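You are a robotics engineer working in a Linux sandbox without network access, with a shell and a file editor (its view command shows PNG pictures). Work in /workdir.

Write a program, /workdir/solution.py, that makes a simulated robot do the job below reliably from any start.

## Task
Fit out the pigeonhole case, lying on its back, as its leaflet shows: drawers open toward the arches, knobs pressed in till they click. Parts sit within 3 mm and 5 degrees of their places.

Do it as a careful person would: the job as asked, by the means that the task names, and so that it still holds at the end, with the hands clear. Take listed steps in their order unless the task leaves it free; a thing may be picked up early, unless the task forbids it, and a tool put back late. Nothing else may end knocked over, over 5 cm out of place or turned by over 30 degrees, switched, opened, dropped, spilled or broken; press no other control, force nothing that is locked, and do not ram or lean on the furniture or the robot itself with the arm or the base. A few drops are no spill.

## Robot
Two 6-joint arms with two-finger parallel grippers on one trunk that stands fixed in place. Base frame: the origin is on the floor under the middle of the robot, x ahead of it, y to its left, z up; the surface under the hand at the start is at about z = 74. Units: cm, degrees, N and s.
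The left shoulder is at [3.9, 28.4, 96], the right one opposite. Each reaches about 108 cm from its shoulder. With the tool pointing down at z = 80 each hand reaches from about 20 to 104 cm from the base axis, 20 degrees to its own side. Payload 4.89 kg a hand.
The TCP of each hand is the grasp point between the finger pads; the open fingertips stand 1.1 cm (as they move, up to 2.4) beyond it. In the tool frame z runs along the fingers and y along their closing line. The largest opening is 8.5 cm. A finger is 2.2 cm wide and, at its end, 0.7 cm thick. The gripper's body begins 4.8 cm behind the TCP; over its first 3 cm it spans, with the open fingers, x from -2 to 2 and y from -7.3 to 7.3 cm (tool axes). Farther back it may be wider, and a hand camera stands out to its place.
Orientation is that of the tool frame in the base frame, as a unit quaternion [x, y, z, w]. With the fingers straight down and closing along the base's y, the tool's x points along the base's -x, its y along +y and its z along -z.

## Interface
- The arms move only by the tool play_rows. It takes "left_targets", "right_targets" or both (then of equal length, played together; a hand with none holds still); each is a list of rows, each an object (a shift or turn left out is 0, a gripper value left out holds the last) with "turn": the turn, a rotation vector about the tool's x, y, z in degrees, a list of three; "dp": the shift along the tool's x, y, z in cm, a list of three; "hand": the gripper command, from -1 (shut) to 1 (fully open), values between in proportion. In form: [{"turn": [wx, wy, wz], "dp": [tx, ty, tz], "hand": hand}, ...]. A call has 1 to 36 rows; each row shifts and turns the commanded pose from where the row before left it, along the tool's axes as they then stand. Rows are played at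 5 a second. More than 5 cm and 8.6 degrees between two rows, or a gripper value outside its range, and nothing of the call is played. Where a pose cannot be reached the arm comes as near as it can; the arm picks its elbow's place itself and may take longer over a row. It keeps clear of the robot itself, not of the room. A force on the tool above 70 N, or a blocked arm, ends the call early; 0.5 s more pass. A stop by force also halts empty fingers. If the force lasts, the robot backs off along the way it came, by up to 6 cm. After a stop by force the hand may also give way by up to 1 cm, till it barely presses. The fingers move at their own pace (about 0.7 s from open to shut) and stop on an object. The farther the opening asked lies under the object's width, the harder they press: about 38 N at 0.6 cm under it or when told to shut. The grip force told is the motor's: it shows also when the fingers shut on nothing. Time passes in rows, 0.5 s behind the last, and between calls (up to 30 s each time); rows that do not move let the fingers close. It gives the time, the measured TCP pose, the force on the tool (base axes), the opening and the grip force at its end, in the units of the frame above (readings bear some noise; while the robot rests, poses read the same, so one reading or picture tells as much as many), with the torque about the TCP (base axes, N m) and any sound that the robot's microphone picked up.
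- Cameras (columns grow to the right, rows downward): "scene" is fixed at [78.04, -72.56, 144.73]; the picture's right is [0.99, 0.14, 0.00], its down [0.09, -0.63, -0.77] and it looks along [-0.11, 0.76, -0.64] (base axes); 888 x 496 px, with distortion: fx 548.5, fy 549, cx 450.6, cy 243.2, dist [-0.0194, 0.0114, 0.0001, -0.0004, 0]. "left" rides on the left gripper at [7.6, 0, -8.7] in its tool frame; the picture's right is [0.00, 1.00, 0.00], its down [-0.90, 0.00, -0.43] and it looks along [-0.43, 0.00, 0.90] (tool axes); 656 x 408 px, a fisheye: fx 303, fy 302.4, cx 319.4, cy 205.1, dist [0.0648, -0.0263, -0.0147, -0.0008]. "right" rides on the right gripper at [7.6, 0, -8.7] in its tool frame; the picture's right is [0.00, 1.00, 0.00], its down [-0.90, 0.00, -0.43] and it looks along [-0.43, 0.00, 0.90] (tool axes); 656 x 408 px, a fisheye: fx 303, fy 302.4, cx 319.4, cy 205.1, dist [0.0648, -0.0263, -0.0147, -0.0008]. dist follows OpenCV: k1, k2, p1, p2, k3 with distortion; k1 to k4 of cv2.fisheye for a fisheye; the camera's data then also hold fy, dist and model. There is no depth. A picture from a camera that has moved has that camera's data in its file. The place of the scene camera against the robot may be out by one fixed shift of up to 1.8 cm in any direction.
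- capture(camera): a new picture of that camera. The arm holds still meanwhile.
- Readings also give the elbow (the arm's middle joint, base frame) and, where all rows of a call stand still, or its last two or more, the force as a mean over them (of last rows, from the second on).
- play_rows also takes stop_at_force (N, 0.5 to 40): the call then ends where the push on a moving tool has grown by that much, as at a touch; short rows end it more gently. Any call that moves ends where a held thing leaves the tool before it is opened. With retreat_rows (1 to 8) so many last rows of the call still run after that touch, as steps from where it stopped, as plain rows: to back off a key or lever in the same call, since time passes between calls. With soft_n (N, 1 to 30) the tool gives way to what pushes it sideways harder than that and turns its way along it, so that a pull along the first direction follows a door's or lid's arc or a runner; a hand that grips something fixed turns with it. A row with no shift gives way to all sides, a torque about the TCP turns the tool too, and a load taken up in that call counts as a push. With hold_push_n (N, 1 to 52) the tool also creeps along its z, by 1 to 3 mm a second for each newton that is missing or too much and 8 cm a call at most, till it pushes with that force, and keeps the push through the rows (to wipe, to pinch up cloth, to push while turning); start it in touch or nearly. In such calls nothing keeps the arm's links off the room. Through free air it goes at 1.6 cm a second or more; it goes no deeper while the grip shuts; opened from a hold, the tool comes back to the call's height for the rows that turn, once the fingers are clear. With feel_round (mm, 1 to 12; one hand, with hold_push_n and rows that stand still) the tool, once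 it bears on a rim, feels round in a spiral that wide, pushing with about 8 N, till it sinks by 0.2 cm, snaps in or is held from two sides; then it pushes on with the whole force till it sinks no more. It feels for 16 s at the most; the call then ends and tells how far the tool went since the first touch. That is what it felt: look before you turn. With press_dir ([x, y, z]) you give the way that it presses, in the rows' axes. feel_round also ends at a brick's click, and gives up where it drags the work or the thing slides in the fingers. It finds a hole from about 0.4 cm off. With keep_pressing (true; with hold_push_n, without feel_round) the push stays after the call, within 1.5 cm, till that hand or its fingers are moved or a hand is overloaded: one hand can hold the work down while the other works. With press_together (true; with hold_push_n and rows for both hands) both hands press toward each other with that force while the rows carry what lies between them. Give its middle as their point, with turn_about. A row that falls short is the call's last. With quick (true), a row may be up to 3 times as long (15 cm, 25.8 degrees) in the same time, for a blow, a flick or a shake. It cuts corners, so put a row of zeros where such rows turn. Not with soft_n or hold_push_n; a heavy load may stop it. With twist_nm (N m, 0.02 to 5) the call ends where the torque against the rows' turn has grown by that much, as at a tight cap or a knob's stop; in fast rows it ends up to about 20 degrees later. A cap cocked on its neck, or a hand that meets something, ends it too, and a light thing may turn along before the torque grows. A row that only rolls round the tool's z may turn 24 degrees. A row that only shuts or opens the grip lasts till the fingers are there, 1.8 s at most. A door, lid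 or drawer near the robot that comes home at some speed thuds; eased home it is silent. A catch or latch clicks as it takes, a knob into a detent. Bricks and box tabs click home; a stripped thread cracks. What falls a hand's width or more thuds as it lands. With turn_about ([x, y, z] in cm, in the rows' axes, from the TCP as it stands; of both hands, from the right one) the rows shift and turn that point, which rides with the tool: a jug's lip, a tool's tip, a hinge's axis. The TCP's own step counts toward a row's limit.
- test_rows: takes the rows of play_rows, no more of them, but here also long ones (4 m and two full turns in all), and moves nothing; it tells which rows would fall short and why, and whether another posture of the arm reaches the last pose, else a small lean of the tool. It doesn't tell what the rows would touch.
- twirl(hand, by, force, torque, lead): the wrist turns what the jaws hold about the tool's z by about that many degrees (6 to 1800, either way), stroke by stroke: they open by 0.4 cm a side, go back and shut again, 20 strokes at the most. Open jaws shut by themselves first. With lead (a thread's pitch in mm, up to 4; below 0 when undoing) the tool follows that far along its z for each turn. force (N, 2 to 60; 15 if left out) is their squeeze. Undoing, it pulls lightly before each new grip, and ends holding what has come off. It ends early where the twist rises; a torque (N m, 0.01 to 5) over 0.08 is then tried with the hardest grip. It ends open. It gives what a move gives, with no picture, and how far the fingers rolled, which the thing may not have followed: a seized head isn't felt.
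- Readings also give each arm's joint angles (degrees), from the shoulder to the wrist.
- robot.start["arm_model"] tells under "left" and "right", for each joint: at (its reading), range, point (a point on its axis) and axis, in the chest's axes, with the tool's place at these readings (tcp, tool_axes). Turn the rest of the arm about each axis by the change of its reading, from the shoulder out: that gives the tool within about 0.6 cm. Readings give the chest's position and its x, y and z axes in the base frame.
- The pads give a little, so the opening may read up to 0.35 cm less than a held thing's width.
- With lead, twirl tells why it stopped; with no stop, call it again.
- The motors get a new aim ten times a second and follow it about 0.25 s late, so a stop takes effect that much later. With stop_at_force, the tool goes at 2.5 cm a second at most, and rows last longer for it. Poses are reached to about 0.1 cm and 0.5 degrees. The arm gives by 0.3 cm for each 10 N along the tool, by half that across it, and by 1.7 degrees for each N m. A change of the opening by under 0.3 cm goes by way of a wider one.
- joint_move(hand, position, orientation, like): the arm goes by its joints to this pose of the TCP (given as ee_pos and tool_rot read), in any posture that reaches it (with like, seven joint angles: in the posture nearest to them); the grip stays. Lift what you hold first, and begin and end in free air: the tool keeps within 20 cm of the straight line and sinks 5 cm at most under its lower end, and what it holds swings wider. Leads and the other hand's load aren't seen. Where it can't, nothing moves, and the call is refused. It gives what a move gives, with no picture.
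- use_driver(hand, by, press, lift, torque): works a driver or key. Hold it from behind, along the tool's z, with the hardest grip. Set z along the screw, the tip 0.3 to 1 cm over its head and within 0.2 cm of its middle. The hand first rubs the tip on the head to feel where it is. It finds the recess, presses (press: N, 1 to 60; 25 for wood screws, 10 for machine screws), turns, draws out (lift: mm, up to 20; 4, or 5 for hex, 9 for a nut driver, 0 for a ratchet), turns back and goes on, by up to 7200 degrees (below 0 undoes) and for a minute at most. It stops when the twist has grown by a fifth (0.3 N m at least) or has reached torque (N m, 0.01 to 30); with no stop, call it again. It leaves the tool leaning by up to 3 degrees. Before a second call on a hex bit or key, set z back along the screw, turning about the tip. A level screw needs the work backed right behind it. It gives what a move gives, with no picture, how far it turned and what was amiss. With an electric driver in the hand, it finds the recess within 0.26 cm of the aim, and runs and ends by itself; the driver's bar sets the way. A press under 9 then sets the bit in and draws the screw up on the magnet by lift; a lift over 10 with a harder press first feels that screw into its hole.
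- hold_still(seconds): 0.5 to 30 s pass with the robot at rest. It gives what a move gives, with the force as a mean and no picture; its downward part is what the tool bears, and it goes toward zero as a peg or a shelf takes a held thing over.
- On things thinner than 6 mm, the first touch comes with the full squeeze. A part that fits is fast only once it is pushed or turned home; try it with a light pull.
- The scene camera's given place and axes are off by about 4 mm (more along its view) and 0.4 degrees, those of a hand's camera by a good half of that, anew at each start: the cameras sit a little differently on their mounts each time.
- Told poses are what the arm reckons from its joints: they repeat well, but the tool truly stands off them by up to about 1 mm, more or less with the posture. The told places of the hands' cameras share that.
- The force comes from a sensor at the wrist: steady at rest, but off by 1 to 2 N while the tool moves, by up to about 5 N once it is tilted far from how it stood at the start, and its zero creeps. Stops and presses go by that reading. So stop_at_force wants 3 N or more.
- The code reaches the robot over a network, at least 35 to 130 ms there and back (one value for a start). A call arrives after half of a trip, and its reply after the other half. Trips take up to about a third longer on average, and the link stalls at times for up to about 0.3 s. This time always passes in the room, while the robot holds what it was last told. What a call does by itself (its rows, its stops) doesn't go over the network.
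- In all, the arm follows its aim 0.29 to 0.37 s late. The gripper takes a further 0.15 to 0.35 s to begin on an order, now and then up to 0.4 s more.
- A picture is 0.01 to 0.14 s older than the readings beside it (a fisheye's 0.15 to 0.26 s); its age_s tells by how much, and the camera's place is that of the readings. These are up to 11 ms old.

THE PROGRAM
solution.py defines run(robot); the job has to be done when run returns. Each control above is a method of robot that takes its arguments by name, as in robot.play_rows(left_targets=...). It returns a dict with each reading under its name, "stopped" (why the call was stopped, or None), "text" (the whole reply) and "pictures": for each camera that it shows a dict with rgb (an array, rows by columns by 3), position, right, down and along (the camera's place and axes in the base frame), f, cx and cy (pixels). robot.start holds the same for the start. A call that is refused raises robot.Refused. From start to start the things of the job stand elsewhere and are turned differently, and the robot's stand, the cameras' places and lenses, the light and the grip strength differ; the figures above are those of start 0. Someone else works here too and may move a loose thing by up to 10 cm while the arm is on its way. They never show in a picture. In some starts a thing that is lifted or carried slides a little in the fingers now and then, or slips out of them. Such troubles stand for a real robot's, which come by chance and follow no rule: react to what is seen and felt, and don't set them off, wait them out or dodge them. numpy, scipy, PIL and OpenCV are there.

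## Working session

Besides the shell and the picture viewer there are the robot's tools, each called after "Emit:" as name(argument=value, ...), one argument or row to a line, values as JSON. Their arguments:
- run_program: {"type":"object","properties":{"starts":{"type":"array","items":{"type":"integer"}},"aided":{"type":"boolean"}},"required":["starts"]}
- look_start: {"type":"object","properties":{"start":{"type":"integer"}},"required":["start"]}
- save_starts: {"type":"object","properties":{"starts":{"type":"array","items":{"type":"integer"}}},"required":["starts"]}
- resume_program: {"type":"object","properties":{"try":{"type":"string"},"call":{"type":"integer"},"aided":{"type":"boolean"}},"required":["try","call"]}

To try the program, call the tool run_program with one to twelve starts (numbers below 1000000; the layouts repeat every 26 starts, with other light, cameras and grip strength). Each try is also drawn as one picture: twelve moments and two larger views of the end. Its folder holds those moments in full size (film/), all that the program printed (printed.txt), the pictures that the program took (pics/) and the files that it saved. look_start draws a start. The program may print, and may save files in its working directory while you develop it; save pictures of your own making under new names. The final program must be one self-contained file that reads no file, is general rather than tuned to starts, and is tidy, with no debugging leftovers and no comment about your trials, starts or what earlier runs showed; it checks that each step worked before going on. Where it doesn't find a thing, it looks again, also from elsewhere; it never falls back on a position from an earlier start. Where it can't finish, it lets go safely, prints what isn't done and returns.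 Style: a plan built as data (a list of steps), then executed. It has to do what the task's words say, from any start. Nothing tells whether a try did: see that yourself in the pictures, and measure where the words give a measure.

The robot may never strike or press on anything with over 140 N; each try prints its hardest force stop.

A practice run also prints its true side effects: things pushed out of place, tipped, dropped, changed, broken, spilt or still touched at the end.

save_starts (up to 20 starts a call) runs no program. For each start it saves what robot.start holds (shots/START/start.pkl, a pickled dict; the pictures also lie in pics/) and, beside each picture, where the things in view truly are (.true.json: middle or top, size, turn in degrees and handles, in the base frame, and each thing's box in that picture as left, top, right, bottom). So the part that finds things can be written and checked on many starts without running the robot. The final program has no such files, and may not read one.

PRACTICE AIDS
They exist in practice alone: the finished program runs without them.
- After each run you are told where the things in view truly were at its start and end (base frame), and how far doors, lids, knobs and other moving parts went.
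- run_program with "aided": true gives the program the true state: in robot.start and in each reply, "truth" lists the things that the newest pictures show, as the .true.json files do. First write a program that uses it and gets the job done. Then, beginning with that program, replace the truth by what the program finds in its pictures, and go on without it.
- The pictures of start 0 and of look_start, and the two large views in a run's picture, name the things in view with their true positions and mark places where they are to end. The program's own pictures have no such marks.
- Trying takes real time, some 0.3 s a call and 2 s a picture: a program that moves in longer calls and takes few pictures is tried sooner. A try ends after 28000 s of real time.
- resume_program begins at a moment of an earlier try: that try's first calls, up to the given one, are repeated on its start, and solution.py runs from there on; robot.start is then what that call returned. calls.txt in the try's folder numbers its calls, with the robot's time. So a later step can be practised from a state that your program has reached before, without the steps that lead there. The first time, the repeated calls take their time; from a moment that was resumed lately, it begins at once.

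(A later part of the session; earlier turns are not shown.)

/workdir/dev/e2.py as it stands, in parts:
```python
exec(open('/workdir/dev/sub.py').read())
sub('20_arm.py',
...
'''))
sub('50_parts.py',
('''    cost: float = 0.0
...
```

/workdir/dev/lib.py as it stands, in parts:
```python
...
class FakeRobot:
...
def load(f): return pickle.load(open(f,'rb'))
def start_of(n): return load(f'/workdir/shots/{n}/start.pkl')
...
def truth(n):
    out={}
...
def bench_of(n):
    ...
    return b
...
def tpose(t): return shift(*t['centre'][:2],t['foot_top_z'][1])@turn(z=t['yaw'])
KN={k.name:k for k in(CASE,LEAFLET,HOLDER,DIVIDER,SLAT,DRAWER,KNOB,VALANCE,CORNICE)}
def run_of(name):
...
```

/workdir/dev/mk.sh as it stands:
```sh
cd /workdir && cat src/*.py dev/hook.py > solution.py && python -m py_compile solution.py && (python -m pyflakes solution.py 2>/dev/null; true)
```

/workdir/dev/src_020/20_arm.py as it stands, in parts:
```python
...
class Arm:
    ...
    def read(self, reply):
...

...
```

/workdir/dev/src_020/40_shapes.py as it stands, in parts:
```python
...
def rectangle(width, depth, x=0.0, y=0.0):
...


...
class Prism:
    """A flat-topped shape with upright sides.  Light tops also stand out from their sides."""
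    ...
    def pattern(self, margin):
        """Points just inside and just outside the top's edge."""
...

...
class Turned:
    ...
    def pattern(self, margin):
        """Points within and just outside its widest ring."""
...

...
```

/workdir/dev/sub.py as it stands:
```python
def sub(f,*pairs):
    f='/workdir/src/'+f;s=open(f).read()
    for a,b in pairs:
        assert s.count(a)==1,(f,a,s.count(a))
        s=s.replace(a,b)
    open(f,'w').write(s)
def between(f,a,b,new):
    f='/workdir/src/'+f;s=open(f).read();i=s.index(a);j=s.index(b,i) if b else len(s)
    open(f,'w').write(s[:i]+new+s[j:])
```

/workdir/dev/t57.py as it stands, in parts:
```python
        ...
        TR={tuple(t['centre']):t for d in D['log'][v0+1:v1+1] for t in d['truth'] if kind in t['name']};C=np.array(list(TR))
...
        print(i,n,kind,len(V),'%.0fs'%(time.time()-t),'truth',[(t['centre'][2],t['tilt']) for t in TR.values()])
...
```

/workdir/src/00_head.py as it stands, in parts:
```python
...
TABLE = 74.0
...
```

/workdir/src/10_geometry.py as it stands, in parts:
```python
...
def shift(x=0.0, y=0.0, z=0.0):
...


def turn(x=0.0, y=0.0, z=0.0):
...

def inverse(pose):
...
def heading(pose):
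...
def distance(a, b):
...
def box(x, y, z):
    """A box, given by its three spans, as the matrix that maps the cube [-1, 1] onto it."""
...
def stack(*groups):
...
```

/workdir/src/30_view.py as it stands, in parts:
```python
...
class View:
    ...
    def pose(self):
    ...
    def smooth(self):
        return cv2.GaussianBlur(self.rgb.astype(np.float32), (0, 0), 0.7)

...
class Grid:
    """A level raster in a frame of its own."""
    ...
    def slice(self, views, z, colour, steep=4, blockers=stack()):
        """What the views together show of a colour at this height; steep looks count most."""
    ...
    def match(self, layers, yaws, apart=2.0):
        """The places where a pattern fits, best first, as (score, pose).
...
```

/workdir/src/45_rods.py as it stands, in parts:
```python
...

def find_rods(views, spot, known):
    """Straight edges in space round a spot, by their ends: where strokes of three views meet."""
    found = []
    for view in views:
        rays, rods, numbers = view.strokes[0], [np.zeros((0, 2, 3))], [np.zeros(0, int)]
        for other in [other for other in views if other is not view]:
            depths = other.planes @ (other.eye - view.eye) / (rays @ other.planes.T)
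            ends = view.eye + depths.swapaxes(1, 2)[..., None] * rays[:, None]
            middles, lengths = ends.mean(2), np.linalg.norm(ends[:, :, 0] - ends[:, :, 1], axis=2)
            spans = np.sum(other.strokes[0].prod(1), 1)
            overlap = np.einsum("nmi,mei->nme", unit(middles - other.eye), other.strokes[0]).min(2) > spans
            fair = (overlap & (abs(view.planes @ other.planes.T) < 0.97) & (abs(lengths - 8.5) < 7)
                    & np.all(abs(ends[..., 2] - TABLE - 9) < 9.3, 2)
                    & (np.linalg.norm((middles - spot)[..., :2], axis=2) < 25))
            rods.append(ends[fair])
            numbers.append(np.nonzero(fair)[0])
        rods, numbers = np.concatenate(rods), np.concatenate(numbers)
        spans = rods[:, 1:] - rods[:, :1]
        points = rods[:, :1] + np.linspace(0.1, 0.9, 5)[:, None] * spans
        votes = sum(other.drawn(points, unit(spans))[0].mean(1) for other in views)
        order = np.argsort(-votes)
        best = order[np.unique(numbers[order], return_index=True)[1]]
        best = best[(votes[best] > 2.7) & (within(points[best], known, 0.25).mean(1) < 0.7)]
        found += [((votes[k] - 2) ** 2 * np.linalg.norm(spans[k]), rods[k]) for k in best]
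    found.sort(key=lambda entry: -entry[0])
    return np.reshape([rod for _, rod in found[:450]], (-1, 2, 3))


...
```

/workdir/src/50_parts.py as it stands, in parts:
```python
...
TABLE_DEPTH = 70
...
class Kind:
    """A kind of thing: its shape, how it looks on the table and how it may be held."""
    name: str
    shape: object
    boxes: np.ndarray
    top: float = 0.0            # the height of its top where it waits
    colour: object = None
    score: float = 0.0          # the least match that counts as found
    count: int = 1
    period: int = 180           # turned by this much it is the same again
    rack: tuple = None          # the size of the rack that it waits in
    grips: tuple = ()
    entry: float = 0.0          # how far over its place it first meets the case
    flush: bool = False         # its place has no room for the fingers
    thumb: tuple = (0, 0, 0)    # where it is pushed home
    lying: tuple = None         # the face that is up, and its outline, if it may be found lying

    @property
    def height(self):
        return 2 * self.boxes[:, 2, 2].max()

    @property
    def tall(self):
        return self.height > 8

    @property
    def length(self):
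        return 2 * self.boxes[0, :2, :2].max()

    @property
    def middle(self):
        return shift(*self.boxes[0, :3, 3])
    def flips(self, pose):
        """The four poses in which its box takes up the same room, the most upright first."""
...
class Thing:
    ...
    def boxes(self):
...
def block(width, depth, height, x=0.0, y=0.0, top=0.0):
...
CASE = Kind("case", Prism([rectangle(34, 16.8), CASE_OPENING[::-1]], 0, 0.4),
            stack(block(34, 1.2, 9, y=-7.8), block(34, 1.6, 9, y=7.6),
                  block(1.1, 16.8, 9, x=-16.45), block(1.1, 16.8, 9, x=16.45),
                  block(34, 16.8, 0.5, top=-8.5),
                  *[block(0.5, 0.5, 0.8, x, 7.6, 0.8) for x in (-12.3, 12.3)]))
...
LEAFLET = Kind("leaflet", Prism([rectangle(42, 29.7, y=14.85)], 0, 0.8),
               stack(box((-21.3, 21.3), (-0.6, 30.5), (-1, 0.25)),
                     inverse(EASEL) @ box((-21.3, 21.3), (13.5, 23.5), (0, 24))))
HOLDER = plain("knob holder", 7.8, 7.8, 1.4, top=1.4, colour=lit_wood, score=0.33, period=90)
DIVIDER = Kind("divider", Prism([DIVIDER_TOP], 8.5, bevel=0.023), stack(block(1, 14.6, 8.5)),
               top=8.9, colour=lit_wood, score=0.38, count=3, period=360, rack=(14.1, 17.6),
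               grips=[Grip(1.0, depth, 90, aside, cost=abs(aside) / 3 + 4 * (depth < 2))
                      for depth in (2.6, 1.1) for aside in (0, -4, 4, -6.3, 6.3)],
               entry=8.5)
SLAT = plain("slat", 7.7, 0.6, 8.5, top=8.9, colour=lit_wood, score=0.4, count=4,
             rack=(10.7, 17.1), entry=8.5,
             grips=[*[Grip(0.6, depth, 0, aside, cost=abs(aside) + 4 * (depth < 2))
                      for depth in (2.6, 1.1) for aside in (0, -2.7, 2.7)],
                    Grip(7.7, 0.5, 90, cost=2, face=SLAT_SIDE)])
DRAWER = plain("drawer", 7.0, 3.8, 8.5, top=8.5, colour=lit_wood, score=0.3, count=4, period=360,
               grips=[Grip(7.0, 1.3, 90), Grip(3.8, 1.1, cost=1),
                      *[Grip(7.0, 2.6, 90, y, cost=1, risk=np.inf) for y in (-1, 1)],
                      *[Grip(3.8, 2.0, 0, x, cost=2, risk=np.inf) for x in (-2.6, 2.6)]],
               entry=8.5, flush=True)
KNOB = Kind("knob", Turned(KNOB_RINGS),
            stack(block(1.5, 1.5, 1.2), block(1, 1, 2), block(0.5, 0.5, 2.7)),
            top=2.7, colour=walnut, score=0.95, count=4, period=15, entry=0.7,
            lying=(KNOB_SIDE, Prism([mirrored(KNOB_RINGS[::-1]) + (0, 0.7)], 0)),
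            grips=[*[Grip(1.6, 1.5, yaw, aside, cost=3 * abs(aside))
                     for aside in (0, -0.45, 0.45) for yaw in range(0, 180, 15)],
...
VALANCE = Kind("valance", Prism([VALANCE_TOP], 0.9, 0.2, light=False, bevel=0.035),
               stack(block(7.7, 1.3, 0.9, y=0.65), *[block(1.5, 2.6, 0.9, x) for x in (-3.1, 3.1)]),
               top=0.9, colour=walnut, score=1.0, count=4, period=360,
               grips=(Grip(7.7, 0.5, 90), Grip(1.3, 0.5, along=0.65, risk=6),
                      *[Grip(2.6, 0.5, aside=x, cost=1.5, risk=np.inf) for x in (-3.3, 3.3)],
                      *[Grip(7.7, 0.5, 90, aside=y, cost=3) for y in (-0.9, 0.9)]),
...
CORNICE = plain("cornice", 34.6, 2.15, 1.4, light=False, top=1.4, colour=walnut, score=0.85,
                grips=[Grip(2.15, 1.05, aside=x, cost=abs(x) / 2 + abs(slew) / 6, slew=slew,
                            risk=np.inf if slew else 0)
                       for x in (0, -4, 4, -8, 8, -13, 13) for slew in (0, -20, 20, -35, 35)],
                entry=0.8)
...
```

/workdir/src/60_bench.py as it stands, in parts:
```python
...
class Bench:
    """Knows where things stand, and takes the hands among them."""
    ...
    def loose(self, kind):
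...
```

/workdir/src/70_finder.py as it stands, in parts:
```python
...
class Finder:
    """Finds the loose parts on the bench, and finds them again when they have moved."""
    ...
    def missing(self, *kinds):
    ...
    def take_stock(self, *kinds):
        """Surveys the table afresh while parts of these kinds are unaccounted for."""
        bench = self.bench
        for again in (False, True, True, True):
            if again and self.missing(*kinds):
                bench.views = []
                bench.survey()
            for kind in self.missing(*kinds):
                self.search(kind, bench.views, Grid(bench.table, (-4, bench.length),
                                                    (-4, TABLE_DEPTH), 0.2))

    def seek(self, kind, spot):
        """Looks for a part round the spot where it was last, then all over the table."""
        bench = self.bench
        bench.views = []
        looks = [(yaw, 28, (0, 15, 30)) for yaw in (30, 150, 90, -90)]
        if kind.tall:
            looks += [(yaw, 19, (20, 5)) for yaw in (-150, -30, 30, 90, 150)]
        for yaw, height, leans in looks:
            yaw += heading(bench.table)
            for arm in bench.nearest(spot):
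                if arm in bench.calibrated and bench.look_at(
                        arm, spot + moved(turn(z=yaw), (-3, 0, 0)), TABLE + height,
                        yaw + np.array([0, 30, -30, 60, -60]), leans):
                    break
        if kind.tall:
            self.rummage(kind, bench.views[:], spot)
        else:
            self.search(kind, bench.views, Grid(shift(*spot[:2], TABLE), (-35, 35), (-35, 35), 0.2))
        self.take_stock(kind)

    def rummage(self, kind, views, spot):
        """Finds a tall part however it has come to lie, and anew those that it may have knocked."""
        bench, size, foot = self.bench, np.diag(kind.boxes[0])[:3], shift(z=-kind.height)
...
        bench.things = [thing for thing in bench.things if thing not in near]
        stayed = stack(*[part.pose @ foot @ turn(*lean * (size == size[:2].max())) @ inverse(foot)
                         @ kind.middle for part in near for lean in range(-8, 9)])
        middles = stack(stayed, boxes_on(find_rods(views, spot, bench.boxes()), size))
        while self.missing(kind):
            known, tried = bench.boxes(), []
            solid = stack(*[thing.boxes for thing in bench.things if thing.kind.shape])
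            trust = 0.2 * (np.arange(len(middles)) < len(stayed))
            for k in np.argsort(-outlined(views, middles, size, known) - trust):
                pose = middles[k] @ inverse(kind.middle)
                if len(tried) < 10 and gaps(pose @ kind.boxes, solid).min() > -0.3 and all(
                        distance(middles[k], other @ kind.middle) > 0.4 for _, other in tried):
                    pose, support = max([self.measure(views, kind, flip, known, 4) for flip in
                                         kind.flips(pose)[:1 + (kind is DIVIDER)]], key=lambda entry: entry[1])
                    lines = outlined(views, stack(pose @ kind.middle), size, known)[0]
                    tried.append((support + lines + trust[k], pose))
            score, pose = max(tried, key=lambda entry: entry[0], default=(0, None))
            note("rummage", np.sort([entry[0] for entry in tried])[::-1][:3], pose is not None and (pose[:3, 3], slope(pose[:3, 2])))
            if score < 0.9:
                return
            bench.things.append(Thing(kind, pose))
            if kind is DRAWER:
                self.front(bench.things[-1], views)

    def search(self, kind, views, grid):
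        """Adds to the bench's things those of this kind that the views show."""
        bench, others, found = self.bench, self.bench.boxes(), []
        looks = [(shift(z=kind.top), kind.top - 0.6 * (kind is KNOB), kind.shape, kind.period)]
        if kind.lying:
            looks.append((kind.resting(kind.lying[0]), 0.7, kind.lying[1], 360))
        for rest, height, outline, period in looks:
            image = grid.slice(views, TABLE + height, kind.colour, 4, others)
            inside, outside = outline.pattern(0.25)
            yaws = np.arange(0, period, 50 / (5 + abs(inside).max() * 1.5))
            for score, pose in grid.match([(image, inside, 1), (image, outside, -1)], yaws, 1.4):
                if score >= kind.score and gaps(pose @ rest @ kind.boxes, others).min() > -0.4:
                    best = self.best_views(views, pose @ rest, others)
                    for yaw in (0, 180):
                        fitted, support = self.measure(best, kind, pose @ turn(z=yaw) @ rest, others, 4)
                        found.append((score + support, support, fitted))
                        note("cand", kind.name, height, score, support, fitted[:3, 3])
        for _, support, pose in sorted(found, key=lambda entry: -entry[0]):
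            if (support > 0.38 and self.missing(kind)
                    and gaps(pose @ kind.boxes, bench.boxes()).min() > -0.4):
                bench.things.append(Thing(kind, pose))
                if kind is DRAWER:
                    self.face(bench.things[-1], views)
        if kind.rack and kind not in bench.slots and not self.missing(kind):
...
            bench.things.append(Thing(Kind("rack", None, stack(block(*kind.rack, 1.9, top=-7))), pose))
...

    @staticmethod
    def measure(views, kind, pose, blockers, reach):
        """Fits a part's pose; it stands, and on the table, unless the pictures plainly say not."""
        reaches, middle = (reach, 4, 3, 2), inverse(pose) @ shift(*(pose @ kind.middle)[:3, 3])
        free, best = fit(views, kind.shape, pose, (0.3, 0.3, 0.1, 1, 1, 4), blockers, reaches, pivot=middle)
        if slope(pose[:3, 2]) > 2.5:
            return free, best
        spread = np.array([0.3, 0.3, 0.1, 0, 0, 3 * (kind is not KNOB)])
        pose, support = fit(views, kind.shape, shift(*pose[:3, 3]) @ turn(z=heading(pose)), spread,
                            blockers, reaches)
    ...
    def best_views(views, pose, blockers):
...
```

```bash
cd /workdir; cat > /tmp/t.py <<'E'
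exec(open('/workdir/dev/lib.py').read())
def note(*a): print(a)
for n,k in ((14,DIVIDER),(15,SLAT)):
    b=bench_of(n);b.views=b.views[2:]
    old=load(f'/workdir/dev/found{n}.pkl');b.things=[Thing(KN[k],p) for k,p in old if k in('case','leaflet')];b.case=b.things[0]
    Finder(b).search(k,b.views,Grid(b.table,(-4,b.length),(-4,TABLE_DEPTH),0.2))
    print([p[:3,3] for kk,p in old if kk==k.name],[t['centre'] for t in truth(n) if k.name in t['name']],[t.pose[:3,3] for t in b.loose(k)])
E
OMP_NUM_THREADS=1 python /tmp/t.py | sed 's/np.float32//g; s/np.float64//g' | cut -c1-420
```

```text
[array([52.39, 26.48, 82.93]), array([49.04, 29.9 , 82.95]), array([55.76, 23.11, 82.89])] [[49.0, 29.9, 78.6], [52.4, 26.5, 78.6], [55.8, 23.1, 78.6]] []
('cand', 'slat', 8.9, (0.6160186), 0.6139534883720931, array([ 92.61, -10.59,  82.9 ]))
('cand', 'slat', 8.9, (0.6160186), 0.6108527131782946, array([ 92.61, -10.59,  82.9 ]))
('cand', 'slat', 8.9, (0.5955322), 0.5838926174496645, array([ 89.49, -13.74,  82.9 ]))
('cand', 'slat', 8.9, (0.5955322), 0.5855704697986577, array([ 89.49, -13.74,  82.9 ]))
('cand', 'slat', 8.9, (0.57316935), 0.670196671709531, array([ 86.35, -16.84,  82.9 ]))
('cand', 'slat', 8.9, (0.57316935), 0.6717095310136157, array([ 86.35, -16.84,  82.9 ]))
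('cand', 'slat', 8.9, (0.55528325), 0.707395498392283, array([ 83.19, -19.95,  82.9 ]))
('cand', 'slat', 8.9, (0.55528325), 0.7057877813504824, array([ 83.19, -19.95,  82.9 ]))
('cand', 'slat', 8.9, (0.43374458), 0.580952380952381, array([59.77, 17.31, 82.9 ]))
('cand', 'slat', 8.9, (0.43374458), 0.5666666666666667, array([59.77, 17.31, 82.9 ]))
('cand', 'slat', 8.9, (0.4276854), 0.4162826420890937, array([46.23, 20.65, 82.9 ]))
('cand', 'slat', 8.9, (0.4276854), 0.41781874039938555, array([46.23, 20.65, 82.9 ]))
('cand', 'slat', 8.9, (0.42483264), 0.7272727272727273, array([53.34, 10.9 , 82.9 ]))
('cand', 'slat', 8.9, (0.42483264), 0.7272727272727273, array([53.35, 10.9 , 82.9 ]))
('cand', 'slat', 8.9, (0.42470735), 0.40520984081041966, array([52.65, 20.24, 82.9 ]))
('cand', 'slat', 8.9, (0.42470735), 0.402315484804631, array([52.65, 20.24, 82.9 ]))
('cand', 'slat', 8.9, (0.42292058), 0.33384146341463417, array([49.02, 23.43, 82.9 ]))
('cand', 'slat', 8.9, (0.42292058), 0.3323170731707317, array([49.02, 23.43, 82.9 ]))
('cand', 'slat', 8.9, (0.41855678), 0.38961038961038963, array([49.72, 17.22, 82.9 ]))
('cand', 'slat', 8.9, (0.41855678), 0.38961038961038963, array([49.72, 17.22, 82.9 ]))
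('cand', 'slat', 8.9, (0.41002646), 0.4642857142857143, array([57.66, 15.19, 82.9 ]))
('cand', 'slat', 8.9, (0.41002646), 0.4642857142857143, array([57.67, 15.19, 82.9 ]))
('cand', 'slat', 8.9, (0.4003607), 0.4122938530734633, array([54.6, 22.1, 82.9]))
('cand', 'slat', 8.9, (0.4003607), 0.41379310344827586, array([54.6, 22.1, 82.9]))
[array([ 92.73, -10.62,  82.66]), array([ 89.59, -13.78,  82.66]), array([ 86.4 , -16.86,  82.78]), array([ 83.23, -19.94,  82.76])] [[83.2, -20.0, 78.6], [86.3, -16.9, 78.6], [89.4, -13.8, 78.6], [92.6, -10.7, 78.6]] [array([ 83.19, -19.95,  82.9 ]), array([ 86.35, -16.84,  82.9 ]), array([ 92.61, -10.59,  82.9 ]), array([ 89.49, -13.74,  82.9 ])]
```

```bash
cd /workdir; python - <<'E'
exec(open('/workdir/dev/sub.py').read())
sub('70_finder.py',('found.append((score + support, support, fitted))','found.append((score / kind.score + support, support, fitted))'))
E
cat > /tmp/t.py <<'E'
exec(open('/workdir/dev/lib.py').read())
def note(*a): print(a[1:])
for n,k in ((14,DIVIDER),):
    b=bench_of(n);print([v.tag for v in b.views])
    old=load(f'/workdir/dev/found{n}.pkl');b.things=[Thing(KN[k],p) for k,p in old if k in('case','leaflet')];b.case=b.things[0]
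    print(b.things[1].pose[:3,3],[t for t in truth(n) if 'leaf' in t['name']])
    Finder(b).search(k,b.views,Grid(b.table,(-4,b.length),(-4,TABLE_DEPTH),0.2))
    print([t.pose[:3,3] for t in b.loose(k)])
E
OMP_NUM_THREADS=1 python /tmp/t.py | sed 's/np.float32//g; s/np.float64//g' | cut -c1-420; grep -h "cand divider" runs/019*/notes.txt runs/020*/notes.txt | awk '$3<"v30"{print $7}' | sort -n | uniq -c | tr '\n' ' '
```

```text
['run/<module>/_run_code', 'run/<module>/_run_code', 'look_at/fit_case/find_case', 'look_at/fit_case/find_case', 'look_at/fit_case/find_case', 'look_at/fit_case/find_case', 'look_at/survey/explore', 'look_at/survey/explore', 'look_at/survey/explore', 'look_at/survey/explore', 'look_at/survey/explore', 'look_at/survey/explore', 'look_at/survey/explore', 'look_at/survey/explore', 'look_at/survey/explore', 'look_at/cali
[88.41 16.79 74.5 ] []
('divider', 8.9, (0.39927757), 0.6115444617784711, array([52.36, 26.47, 82.9 ]))
('divider', 8.9, (0.39927757), 0.3953307392996109, array([52.26, 26.41, 82.9 ]))
('divider', 8.9, (0.38323072), 0.528954802259887, array([49.01, 29.91, 82.9 ]))
('divider', 8.9, (0.38323072), 0.3757183908045977, array([48.88, 29.79, 82.9 ]))
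[array([52.36, 26.47, 82.9 ]), array([49.01, 29.91, 82.9 ])]
      2 0.38      10 0.39       4 0.40       4 0.41       4 0.42      12 0.43      10 0.44       4 0.45      10 0.46      12 0.47       6 0.48       4 0.49       6 0.50       6 0.51       4 0.52       6 0.54       6 0.55       4 0.56       6 0.57       4 0.58       2 0.59       6 0.60       2 0.61       2 0.62       2 0.63       2 0.64       2 0.65       2 0.66 
```

```bash
cd /workdir; cat > dev/t60.py <<'E'
exec(open('/workdir/dev/lib.py').read())
C=[]
def note(*a): C.append(a)
KS=(DIVIDER,SLAT,DRAWER,HOLDER,CORNICE,VALANCE,KNOB);S0={k:k.score for k in KS};out=[]
for k in KS: k.score*=0.65
for a in sys.argv[1:]:
    if '_' in a:
        V,arms,D=run_of(a);n=int(a.split('start')[1]);i=[j for j,v in enumerate(V) if v.tag.startswith('pick') or 'work' in v.tag][0]
        b=Bench(FakeRobot(start_of(n%26)));b.table=D['end']['table'];b.length=D['end']['length'];b.views=[v for v in V[2:i] if 'face' not in v.tag];good=V[i].things
    else:
        n=int(a);b=bench_of(n);b.views=b.views[2:];good=[Thing(KN[k],p) for k,p in load(f'/workdir/dev/found{n}.pkl') if k!='rack']
    b.look_at=lambda *a,**k:[];b.things=[t for t in good if t.kind in(CASE,LEAFLET)];b.case=b.things[0];F=Finder(b)
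    for k in KS:
        C.clear();F.search(k,b.views,Grid(b.table,(-4,b.length),(-4,TABLE_DEPTH),0.2))
        T=[t.pose[:2,3] for t in good if t.kind is k]
        if len(T)<k.count: continue
        true=[max([(c[3]/S0[k]+c[4],c[3]/S0[k],c[4]) for c in C if np.linalg.norm(c[5][:2]-p)<.9],default=(0,0,0)) for p in T]
        false=[(c[3]/S0[k]+c[4],c[3]/S0[k],c[4],c[5]) for c in C if min(np.linalg.norm(c[5][:2]-p) for p in T)>2.5]
        out.append((a,k.name,true,false))
pickle.dump(out,open(f'/tmp/c_{sys.argv[1]}.pkl','wb'))
E
export OMP_NUM_THREADS=1; (timeout 570 python dev/t60.py 14 15 1 3 10 019_start2 019_start7 019_start8 > /tmp/a.txt 2>&1 & timeout 570 python dev/t60.py 24 20 13 16 019_start11 019_start17 019_start25 020_start0 > /tmp/b.txt 2>&1; wait); cat /tmp/a.txt /tmp/b.txt; python - <<'E'
import pickle,glob,numpy as np
R=[r for f in glob.glob('/tmp/c_*.pkl') for r in pickle.load(open(f,'rb'))]
for k in dict.fromkeys(r[1] for r in R):
    print(k,'\n  true ',' '.join('%.2f+%.2f'%t[1:3] for t in sorted(min(r[2]) for r in R if r[1]==k)[:8]),'\n  false',' '.join('%.2f+%.2f'%t[1:3] for t in sorted((max([f[:3] for f in r[3]],default=(0,0,0)) for r in R if r[1]==k),reverse=True)[:8]))
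E
```

```text
divider 
  true  0.97+0.48 1.15+0.51 1.12+0.56 1.20+0.50 1.12+0.59 1.19+0.52 1.22+0.52 1.29+0.53 
  false 1.37+0.48 1.23+0.53 1.23+0.52 1.08+0.60 1.13+0.47 1.17+0.42 1.13+0.46 1.16+0.43
slat 
  true  1.18+0.68 1.27+0.63 1.49+0.59 1.42+0.68 1.50+0.61 1.47+0.67 1.48+0.67 1.48+0.68 
  false 1.47+1.00 1.10+1.00 1.20+0.85 0.94+1.00 1.24+0.67 0.84+1.00 0.76+0.87 1.40+0.00
drawer 
  true  1.32+0.67 1.24+0.79 1.34+0.74 1.31+0.84 1.36+0.82 1.54+0.70 1.56+0.78 1.59+0.77 
  false 0.91+0.36 0.78+0.33 0.76+0.32 0.66+0.37 0.69+0.30 0.76+0.21 0.68+0.26 0.68+0.21
knob holder 
  true  1.52+0.72 1.40+0.84 1.53+0.73 1.43+0.83 1.41+0.86 1.52+0.78 1.44+0.86 1.49+0.82 
  false 0.66+0.29 0.00+0.00 0.00+0.00 0.00+0.00 0.00+0.00 0.00+0.00 0.00+0.00 0.00+0.00
cornice 
  true  1.24+0.84 1.11+0.99 1.17+0.99 1.29+0.88 1.22+0.98 1.28+0.97 1.35+0.93 1.32+0.99 
  false 1.77+0.82 1.27+0.86 1.20+0.86 1.18+0.83 1.07+0.74 0.91+0.78 0.82+0.77 0.90+0.54
valance 
  true  1.24+0.75 1.38+0.71 1.38+0.72 1.46+0.69 1.43+0.73 1.42+0.74 1.43+0.73 1.55+0.64 
  false 0.89+0.39 0.71+0.56 0.66+0.56 0.87+0.34 0.71+0.49 0.86+0.33 0.68+0.50 0.75+0.40
knob 
  true  1.40+0.79 1.46+0.98 1.70+0.81 1.70+0.92 1.82+0.82 1.75+0.92 1.82+0.85 1.76+0.93 
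  false 1.04+0.62 0.96+0.50 0.94+0.49 0.94+0.42 0.75+0.51 0.92+0.31 0.85+0.37 0.75+0.47
```

```bash
cd /workdir; python - <<'E'
import pickle,glob,numpy as np
np.set_printoptions(precision=1,suppress=True)
R=[r for f in glob.glob('/tmp/c_*.pkl') for r in pickle.load(open(f,'rb'))]
for a,k,true,false in R:
    lo=min(true)
    F=sorted([f for f in false if f[0]>lo[0]-0.3 and f[2]>.38],key=lambda f:-f[0])[:6:2]
    if F: print(a,k,'true',' '.join('%.2f+%.2f'%t[1:3] for t in true),'| false',' '.join('%.2f+%.2f %s'%f[1:] for f in F))
E
ls /tmp/c_*.pkl; sed -n 60,100p src/70_finder.py
```

```text
24 divider true 1.76+0.62 1.68+0.54 1.51+0.51 | false 1.37+0.48 [50.1 10.4 82.9]
20 divider true 1.47+0.52 1.43+0.54 1.20+0.50 | false 1.16+0.40 [46.7 35.2 82.9] 0.77+0.71 [60.  27.  82.9]
20 slat true 1.72+0.66 1.70+0.62 1.53+0.73 1.42+0.68 | false 0.94+1.00 [77.7 25.4 82.9] 1.03+0.80 [63.1 31.5 82.9]
20 cornice true 1.24+0.84 | false 1.07+0.74 [ 89.8 -15.   75.4]
13 divider true 1.56+0.57 1.52+0.59 1.36+0.57 | false 1.23+0.53 [52.7 -8.1 82.9]
13 slat true 1.73+0.74 1.70+0.70 1.63+0.78 1.59+0.74 | false 1.20+0.85 [ 63.7 -23.9  82.9]
16 divider true 1.48+0.61 1.34+0.55 1.22+0.52 | false 1.16+0.43 [50.2 31.6 82.9]
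019_start11 divider true 1.44+0.60 1.40+0.58 1.36+0.58 | false 1.08+0.60 [50.2 17.5 82.9]
019_start11 slat true 1.40+0.69 1.31+0.69 1.32+0.62 1.27+0.63 | false 1.10+1.00 [67.9 26.8 82.9] 1.02+0.69 [61.1 22.6 82.9] 1.02+0.67 [65.5 25.5 82.9]
019_start25 divider true 1.26+0.62 1.25+0.63 1.12+0.59 | false 1.00+0.44 [47.8 -8.3 82.9]
020_start0 divider true 1.36+0.57 1.30+0.55 1.15+0.51 | false 1.13+0.43 [46.5 28.  82.9]
14 divider true 1.00+0.59 0.97+0.48 0.95+0.59 | false 0.80+0.43 [50.2 24.3 82.9] 0.76+0.41 [53.6 21.  82.9]
15 divider true 1.49+0.57 1.45+0.60 1.35+0.49 | false 1.13+0.47 [46.7 20.9 82.9]
15 slat true 1.54+0.61 1.49+0.59 1.43+0.67 1.39+0.71 | false 0.84+1.00 [74.2  8.1 82.9] 1.06+0.73 [53.3 10.9 82.9]
1 divider true 1.48+0.55 1.39+0.59 1.19+0.52 | false 1.17+0.42 [53.7 21.  82.9]
1 slat true 1.54+0.70 1.54+0.66 1.49+0.72 1.47+0.80 | false 1.24+0.67 [61.   5.4 82.9]
3 divider true 1.54+0.65 1.41+0.57 1.33+0.58 | false 1.23+0.52 [46.6 21.  82.9]
10 slat true 1.69+0.72 1.68+0.76 1.68+0.68 1.64+0.74 | false 1.47+1.00 [ 58.1 -30.4  82.9]
019_start7 divider true 1.22+0.66 1.19+0.59 1.12+0.56 | false 0.97+0.42 [ 47.7 -13.1  82.9]
019_start8 divider true 1.47+0.59 1.33+0.57 1.25+0.59 | false 1.13+0.46 [50.1 31.6 82.9]
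/tmp/c_14.pkl
/tmp/c_24.pkl
                    pose, support = max([self.measure(views, kind, flip, known, 4) for flip in
                                         kind.flips(pose)[:1 + (kind is DIVIDER)]], key=lambda entry: entry[1])
                    lines = outlined(views, stack(pose @ kind.middle), size, known)[0]
                    tried.append((support + lines + trust[k], pose))
            score, pose = max(tried, key=lambda entry: entry[0], default=(0, None))
            note("rummage", np.sort([entry[0] for entry in tried])[::-1][:3], pose is not None and (pose[:3, 3], slope(pose[:3, 2])))
            if score < 0.9:
                return
            bench.things.append(Thing(kind, pose))
            if kind is DRAWER:
                self.front(bench.things[-1], views)

    def search(self, kind, views, grid):
        """Adds to the bench's things those of this kind that the views show."""
        bench, others, found = self.bench, self.bench.boxes(), []
        looks = [(shift(z=kind.top), kind.top - 0.6 * (kind is KNOB), kind.shape, kind.period)]
        if kind.lying:
            looks.append((kind.resting(kind.lying[0]), 0.7, kind.lying[1], 360))
        for rest, height, outline, period in looks:
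            image = grid.slice(views, TABLE + height, kind.colour, 4, others)
            inside, outside = outline.pattern(0.25)
            yaws = np.arange(0, period, 50 / (5 + abs(inside).max() * 1.5))
            for score, pose in grid.match([(image, inside, 1), (image, outside, -1)], yaws, 1.4):
                if score >= kind.score and gaps(pose @ rest @ kind.boxes, others).min() > -0.4:
                    best = self.best_views(views, pose @ rest, others)
                    for yaw in (0, 180):
                        fitted, support = self.measure(best, kind, pose @ turn(z=yaw) @ rest, others, 4)
                        found.append((score / kind.score + support, support, fitted))
                        note("cand", kind.name, height, score, support, fitted[:3, 3])
        for _, support, pose in sorted(found, key=lambda entry: -entry[0]):
            if (support > 0.38 and self.missing(kind)
                    and gaps(pose @ kind.boxes, bench.boxes()).min() > -0.4):
                bench.things.append(Thing(kind, pose))
                if kind is DRAWER:
                    self.face(bench.things[-1], views)
        if kind.rack and kind not in bench.slots and not self.missing(kind):
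            pose = bench.loose(kind)[0].pose.copy()
            pose[:2, 3] = np.mean([thing.pose[:2, 3] for thing in bench.loose(kind)], 0)
            bench.things.append(Thing(Kind("rack", None, stack(block(*kind.rack, 1.9, top=-7))), pose))
            bench.slots[kind] = [thing.pose for thing in bench.loose(kind)]
```

```bash
cd /workdir; cat > /tmp/e.py <<'E'
exec(open('/workdir/dev/sub.py').read())
sub('50_parts.py',
('''    rack: tuple = None          # the size of the rack that it waits in
''','''    rack: tuple = None          # the size of the rack that it waits in
    slots: tuple = ()           # where the rack's slots are
'''),
('''score=0.38, count=3, period=360, rack=(14.1, 17.6),
''','''score=0.25, count=3, period=360,
               rack=(14.1, 17.6), slots=[(x, 0) for x in (-4.8, 0, 4.8)],
'''),
('''score=0.4, count=4,
             rack=(10.7, 17.1), entry=8.5,''','''score=0.3, count=4,
             rack=(10.7, 17.1), slots=[(0, y) for y in (-6.6, -2.2, 2.2, 6.6)], entry=8.5,'''),
('''    @property
    def middle(self):''','''    @property
    def size(self):
        """Half the length, depth and height of its first box."""
        return np.diag(self.boxes[0])[:3]

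    @property
    def middle(self):'''))
sub('45_rods.py',('def find_rods(views, spot, known):','def find_rods(views, spot, radius, known):'),('axis=2) < 25))','axis=2) < radius))'))
sub('70_finder.py',
('''                self.search(kind, bench.views, Grid(bench.table, (-4, bench.length),
                                                    (-4, TABLE_DEPTH), 0.2))
''','''                grid = Grid(bench.table, (-4, bench.length), (-4, TABLE_DEPTH), 0.2)
                if not kind.rack:
                    self.search(kind, bench.views, grid)
                elif kind not in bench.slots:
                    self.find_rack(kind, bench.views, grid)
                    continue
                if kind.tall and self.missing(kind):
                    self.rummage(kind, bench.views[:], bench.case.pose[:3, 3], 60)
'''),
('''            self.rummage(kind, bench.views[:], spot)
''','''            near = [part for part in bench.loose(kind) if np.hypot(*(part.pose[:3, 3] - spot)[:2]) < 18]
            self.rummage(kind, bench.views[:], spot, 25, near)
'''),
('''    def rummage(self, kind, views, spot):
        """Finds a tall part however it has come to lie, and anew those that it may have knocked."""
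        bench, size, foot = self.bench, np.diag(kind.boxes[0])[:3], shift(z=-kind.height)
        near = [part for part in bench.loose(kind) if np.hypot(*(part.pose[:3, 3] - spot)[:2]) < 18]
''','''    def rummage(self, kind, views, spot, radius, near=()):
        """Finds a tall part however it has come to lie, and anew those `near` that it may have hit."""
        bench, size, foot = self.bench, kind.size, shift(z=-kind.height)
'''),
('find_rods(views, spot, bench.boxes())','find_rods(views, spot, radius, bench.boxes())'),
('''                    pose, support = max([self.measure(views, kind, flip, known, 4) for flip in
                                         kind.flips(pose)[:1 + (kind is DIVIDER)]], key=lambda entry: entry[1])
''','''                    pose, support = self.either_way(views, kind, kind.flips(pose)[0], known)
'''),
('''                    best = self.best_views(views, pose @ rest, others)
                    for yaw in (0, 180):
                        fitted, support = self.measure(best, kind, pose @ turn(z=yaw) @ rest, others, 4)
                        found.append((score / kind.score + support, support, fitted))
                        note("cand", kind.name, height, score, support, fitted[:3, 3])
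''','''                    pose, support = self.either_way(self.best_views(views, pose @ rest, others),
                                                    kind, pose @ rest, others)
                    found.append((score / kind.score + support, support, pose))
                    note("cand", kind.name, height, score, support, pose[:3, 3])
'''))
between('70_finder.py','        if kind.rack and kind not in bench.slots and not','    @staticmethod\n    def measure','''
    def find_rack(self, kind, views, grid):
        """Finds a rack by the whole row of parts that waits in it."""
        bench, others = self.bench, self.bench.boxes()
        inside, outside = Prism([rectangle(*2 * kind.size[:2], *slot) for slot in kind.slots], 0).pattern(0.25)
        image = grid.slice(views, TABLE + kind.top, kind.colour, 4, others)
        for score, pose in grid.match([(image, inside, 1), (image, outside, -1)], range(0, 180, 2))[:3]:
            rack = Thing(Kind("rack", None, stack(block(*kind.rack, 1.9))), pose @ shift(z=1.9))
            slots = [pose @ shift(*slot, kind.top) for slot in kind.slots]
            row = [self.either_way(self.best_views(views, slot, others), kind, slot, stack(
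                others, rack.boxes, *[other @ kind.boxes for other in slots if other is not slot]))
                for slot in slots]
            note("rack", kind.name, score, np.array([support for _, support in row]), pose[:3, 3])
            if score > kind.score and min(support for _, support in row) > 0.45:
                bench.slots[kind] = [pose for pose, _ in row]
                bench.things += [rack, *[Thing(kind, pose) for pose, _ in row]]
                return

    def either_way(self, views, kind, pose, blockers):
        """Measures a part; one with two unlike ends is tried both ways round."""
        middle = shift(*(pose @ kind.middle)[:3, 3])
        poses = [pose, middle @ turn(z=180) @ inverse(middle) @ pose if kind.lying else pose @ turn(z=180)]
        return max([self.measure(views, kind, pose, blockers, 4)
                    for pose in poses[:1 + (kind in (DIVIDER, VALANCE, KNOB))]], key=lambda entry: entry[1])

''')
E
python /tmp/e.py
cat > dev/t61.py <<'E'
exec(open('/workdir/dev/lib.py').read())
C=[]
def note(*a): C.append(a)
_m=Finder.measure;M=[]
def meas(*a): r=_m(*a);M.append(r[1]);return r
Finder.measure=staticmethod(meas)
for a in sys.argv[1:]:
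    if '_' in a:
        V,arms,D=run_of(a);n=int(a.split('start')[1]);i=[j for j,v in enumerate(V) if v.tag.startswith('pick') or 'work' in v.tag][0]
        b=Bench(FakeRobot(start_of(n%26)));b.table=D['end']['table'];b.length=D['end']['length'];b.views=[v for v in V[2:i] if 'face' not in v.tag];good=V[i].things
    else:
        n=int(a);b=bench_of(n);b.views=b.views[2:];good=[Thing(KN[k],p) for k,p in load(f'/workdir/dev/found{n}.pkl') if k!='rack']
    b.things=[t for t in good if t.kind in(CASE,LEAFLET)];b.case=b.things[0];F=Finder(b);o=a
    for k in (DIVIDER,SLAT):
        C.clear();M.clear();F.find_rack(k,b.views,Grid(b.table,(-4,b.length),(-4,TABLE_DEPTH),0.2))
        T=[tpose(t) for t in truth(n) if k.name in t['name'] and 'rack' not in t['name']]
        o+=f' | {len(C)} {C[-1][2]:.2f} {C[-1][3]}'
        if k is DIVIDER: o+=' margin %.2f'%abs(np.diff(np.reshape(M[-6:],(3,2)))).min()
        E=[min(T,key=lambda q:distance(q,t.pose)) for t in b.loose(k)]
        o+=' err %.2f yaw %.0f'%(max([distance(q,t.pose) for q,t in zip(E,b.loose(k))],default=99),max([abs((heading(q)-heading(t.pose)+k.period/2)%k.period-k.period/2) for q,t in zip(E,b.loose(k))],default=99))
    print(o,flush=True)
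E
export OMP_NUM_THREADS=1; (timeout 570 python dev/t61.py 0 1 2 3 4 5 6 7 8 9 10 11 12 019_start2 019_start7 019_start8 > /tmp/a.txt 2>&1 & timeout 570 python dev/t61.py 13 14 15 16 17 18 19 20 21 22 23 24 019_start11 019_start17 019_start25 020_start0 > /tmp/b.txt 2>&1; wait); cat /tmp/a.txt /tmp/b.txt
```

```text
0 | 1 0.54 [0.69 0.72 0.76] margin 0.23 err 0.08 yaw 0 | 1 0.63 [0.87 0.86 0.71 0.84] err 0.10 yaw 0
1 | 1 0.53 [0.7  0.77 0.66] margin 0.23 err 0.04 yaw 0 | 1 0.60 [0.87 0.89 0.91 0.87] err 0.06 yaw 1
2 | 1 0.52 [0.66 0.77 0.71] margin 0.22 err 0.08 yaw 0 | 1 0.59 [0.86 0.88 0.88 0.85] err 0.12 yaw 1
3 | 1 0.54 [0.71 0.73 0.73] margin 0.25 err 0.11 yaw 0 | 1 0.62 [0.86 0.82 0.83 0.8 ] err 0.08 yaw 1
4 | 1 0.57 [0.74 0.73 0.72] margin 0.24 err 0.07 yaw 0 | 1 0.56 [0.84 0.88 0.82 0.86] err 0.06 yaw 0
5 | 1 0.58 [0.63 0.62 0.68] margin 0.21 err 0.08 yaw 0 | 1 0.62 [0.91 0.87 0.84 0.82] err 0.13 yaw 1
6 | 1 0.58 [0.66 0.67 0.64] margin 0.19 err 0.10 yaw 0 | 1 0.58 [0.89 0.9  0.83 0.9 ] err 0.11 yaw 0
7 | 1 0.45 [0.7  0.65 0.64] margin 0.23 err 0.04 yaw 0 | 1 0.60 [0.86 0.84 0.84 0.87] err 0.04 yaw 1
8 | 1 0.49 [0.73 0.71 0.7 ] margin 0.26 err 0.10 yaw 0 | 1 0.61 [0.84 0.84 0.84 0.8 ] err 0.09 yaw 1
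9 | 1 0.50 [0.71 0.77 0.76] margin 0.27 err 0.04 yaw 0 | 1 0.60 [0.82 0.85 0.84 0.88] err 0.14 yaw 1
10 | 1 0.52 [0.73 0.76 0.74] margin 0.27 err 0.05 yaw 0 | 1 0.67 [0.84 0.86 0.86 0.81] err 0.05 yaw 1
11 | 1 0.51 [0.72 0.68 0.67] margin 0.20 err 0.09 yaw 0 | 1 0.52 [0.64 0.66 0.68 0.71] err 0.10 yaw 1
12 | 1 0.55 [0.71 0.75 0.66] margin 0.27 err 0.12 yaw 0 | 1 0.64 [0.87 0.87 0.84 0.81] err 0.09 yaw 1
019_start2 | 1 0.52 [0.73 0.76 0.7 ] margin 0.29 err 0.10 yaw 0 | 1 0.62 [0.87 0.88 0.86 0.85] err 0.11 yaw 1
019_start7 | 1 0.47 [0.7  0.76 0.76] margin 0.27 err 0.10 yaw 0 | 1 0.60 [0.77 0.81 0.78 0.84] err 0.06 yaw 1
019_start8 | 1 0.49 [0.74 0.7  0.68] margin 0.27 err 0.08 yaw 0 | 1 0.62 [0.88 0.81 0.82 0.85] err 0.07 yaw 1
13 | 1 0.55 [0.71 0.73 0.69] margin 0.26 err 0.06 yaw 0 | 1 0.66 [0.85 0.86 0.83 0.88] err 0.05 yaw 1
14 | 1 0.40 [0.64 0.76 0.71] margin 0.20 err 0.04 yaw 0 | 1 0.48 [0.87 0.86 0.87 0.82] err 0.05 yaw 1
15 | 1 0.55 [0.68 0.76 0.7 ] margin 0.23 err 0.09 yaw 0 | 1 0.59 [0.79 0.68 0.72 0.73] err 0.11 yaw 1
16 | 1 0.51 [0.71 0.7  0.67] margin 0.26 err 0.04 yaw 0 | 1 0.61 [0.85 0.86 0.85 0.85] err 0.14 yaw 0
17 | 1 0.50 [0.7  0.72 0.76] margin 0.25 err 0.11 yaw 0 | 1 0.63 [0.84 0.85 0.83 0.85] err 0.06 yaw 0
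18 | 1 0.56 [0.66 0.68 0.73] margin 0.23 err 0.21 yaw 0 | 1 0.66 [0.86 0.84 0.73 0.8 ] err 0.09 yaw 0
19 | 1 0.61 [0.69 0.71 0.61] margin 0.20 err 0.05 yaw 0 | 1 0.64 [0.89 0.88 0.86 0.87] err 0.08 yaw 1
20 | 1 0.51 [0.64 0.69 0.62] margin 0.20 err 0.22 yaw 0 | 1 0.63 [0.82 0.81 0.81 0.72] err 0.13 yaw 0
21 | 1 0.54 [0.67 0.71 0.66] margin 0.20 err 0.09 yaw 0 | 1 0.62 [0.84 0.82 0.86 0.86] err 0.07 yaw 0
22 | 1 0.61 [0.72 0.74 0.73] margin 0.25 err 0.04 yaw 0 | 1 0.65 [0.86 0.89 0.88 0.8 ] err 0.12 yaw 0
23 | 1 0.54 [0.68 0.74 0.68] margin 0.24 err 0.06 yaw 0 | 1 0.64 [0.9  0.88 0.84 0.87] err 0.07 yaw 1
24 | 1 0.63 [0.66 0.7  0.69] margin 0.24 err 0.07 yaw 0 | 1 0.64 [0.88 0.86 0.84 0.78] err 0.14 yaw 1
019_start11 | 1 0.52 [0.74 0.71 0.65] margin 0.26 err 0.08 yaw 0 | 1 0.52 [0.83 0.79 0.76 0.82] err 0.08 yaw 0
019_start17 | 1 0.50 [0.68 0.75 0.72] margin 0.19 err 0.12 yaw 0 | 1 0.62 [0.92 0.84 0.79 0.76] err 0.06 yaw 0
019_start25 | 1 0.47 [0.71 0.75 0.74] margin 0.27 err 0.05 yaw 0 | 1 0.63 [0.81 0.88 0.74 0.85] err 0.04 yaw 1
020_start0 | 1 0.52 [0.66 0.71 0.68] margin 0.21 err 0.07 yaw 0 | 1 0.61 [0.83 0.83 0.77 0.84] err 0.12 yaw 1
```

```bash
cd /workdir; sh dev/mk.sh; cp -r src dev/src_021; export OMP_NUM_THREADS=1; python dev/t57.py 16 2>&1 | tail -5; sed -i 's/F.rummage(K,V,spot)/F.rummage(K,V,spot,25,[p for p in b.loose(K) if np.hypot(*(p.pose[:3,3]-spot)[:2])<18])/' dev/t57.py; python dev/t57.py 16 2>&1 | tail -12
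```

```text
Traceback (most recent call last):
  File "/workdir/dev/t57.py", line 14, in <module>
    F=Finder(b);t=time.time();NOTES.clear();F.rummage(K,V,spot);extra[kind]=b.loose(K)
                                            ~~~~~~~~~^^^^^^^^^^
TypeError: Finder.rummage() missing 1 required positional argument: 'radius'
22 16 divider 9 20s truth [(78.6, 0), (78.7, 1), (83.7, 92)]
     (e0.1 t0/0) (e0.2 t87/92) (e0.1 t0/1) [1.4  1.32] [1.32 1.28] [1.44 0.96]
23 16 slat 6 6s truth [(78.6, 0), (78.6, 6), (79.9, 26), (78.6, 0)]
     (e0.1 t0/0) (e0.1 t0/0) (e0.1 t25/26) (e0.0 t5/6) [1.59 1.57] [1.57 1.37] [1.31 1.3 ] [1.39 0.95]
24 16 drawer 9 5s truth [(78.2, 0), (78.2, 0), (76.7, 90), (78.2, 0)]
     (e0.1 t0/0) (e0.1 t0/0) (e0.1 t0/0) (e0.2 t90/90) [1.5  1.46]
27 16 drawer 9 21s truth [(78.2, 0), (77.0, 77), (76.7, 90), (78.2, 0)]
     (e0.2 t90/90) (e0.2 t0/0) (e0.1 t77/77) (e0.1 t0/0) [1.74 1.65] [1.66 1.65] [1.58 1.58]
28 16 slat 6 5s truth [(78.6, 0), (78.6, 6), (79.9, 26), (79.9, 97)]
     (e0.2 t25/26) (e0.1 t0/0) (e0.2 t82/97) (e0.1 t5/6) [1.49 1.47] [1.47 1.47] [1.47 1.47] [1.15 0.84]
29 16 divider 9 19s truth [(80.3, 10), (78.7, 5), (83.7, 92)]
     (e0.2 t87/92) (e0.2 t9/10) (e0.1 t4/5) [1.26 1.26] [1.28 1.28] [1.25 0.91]
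```

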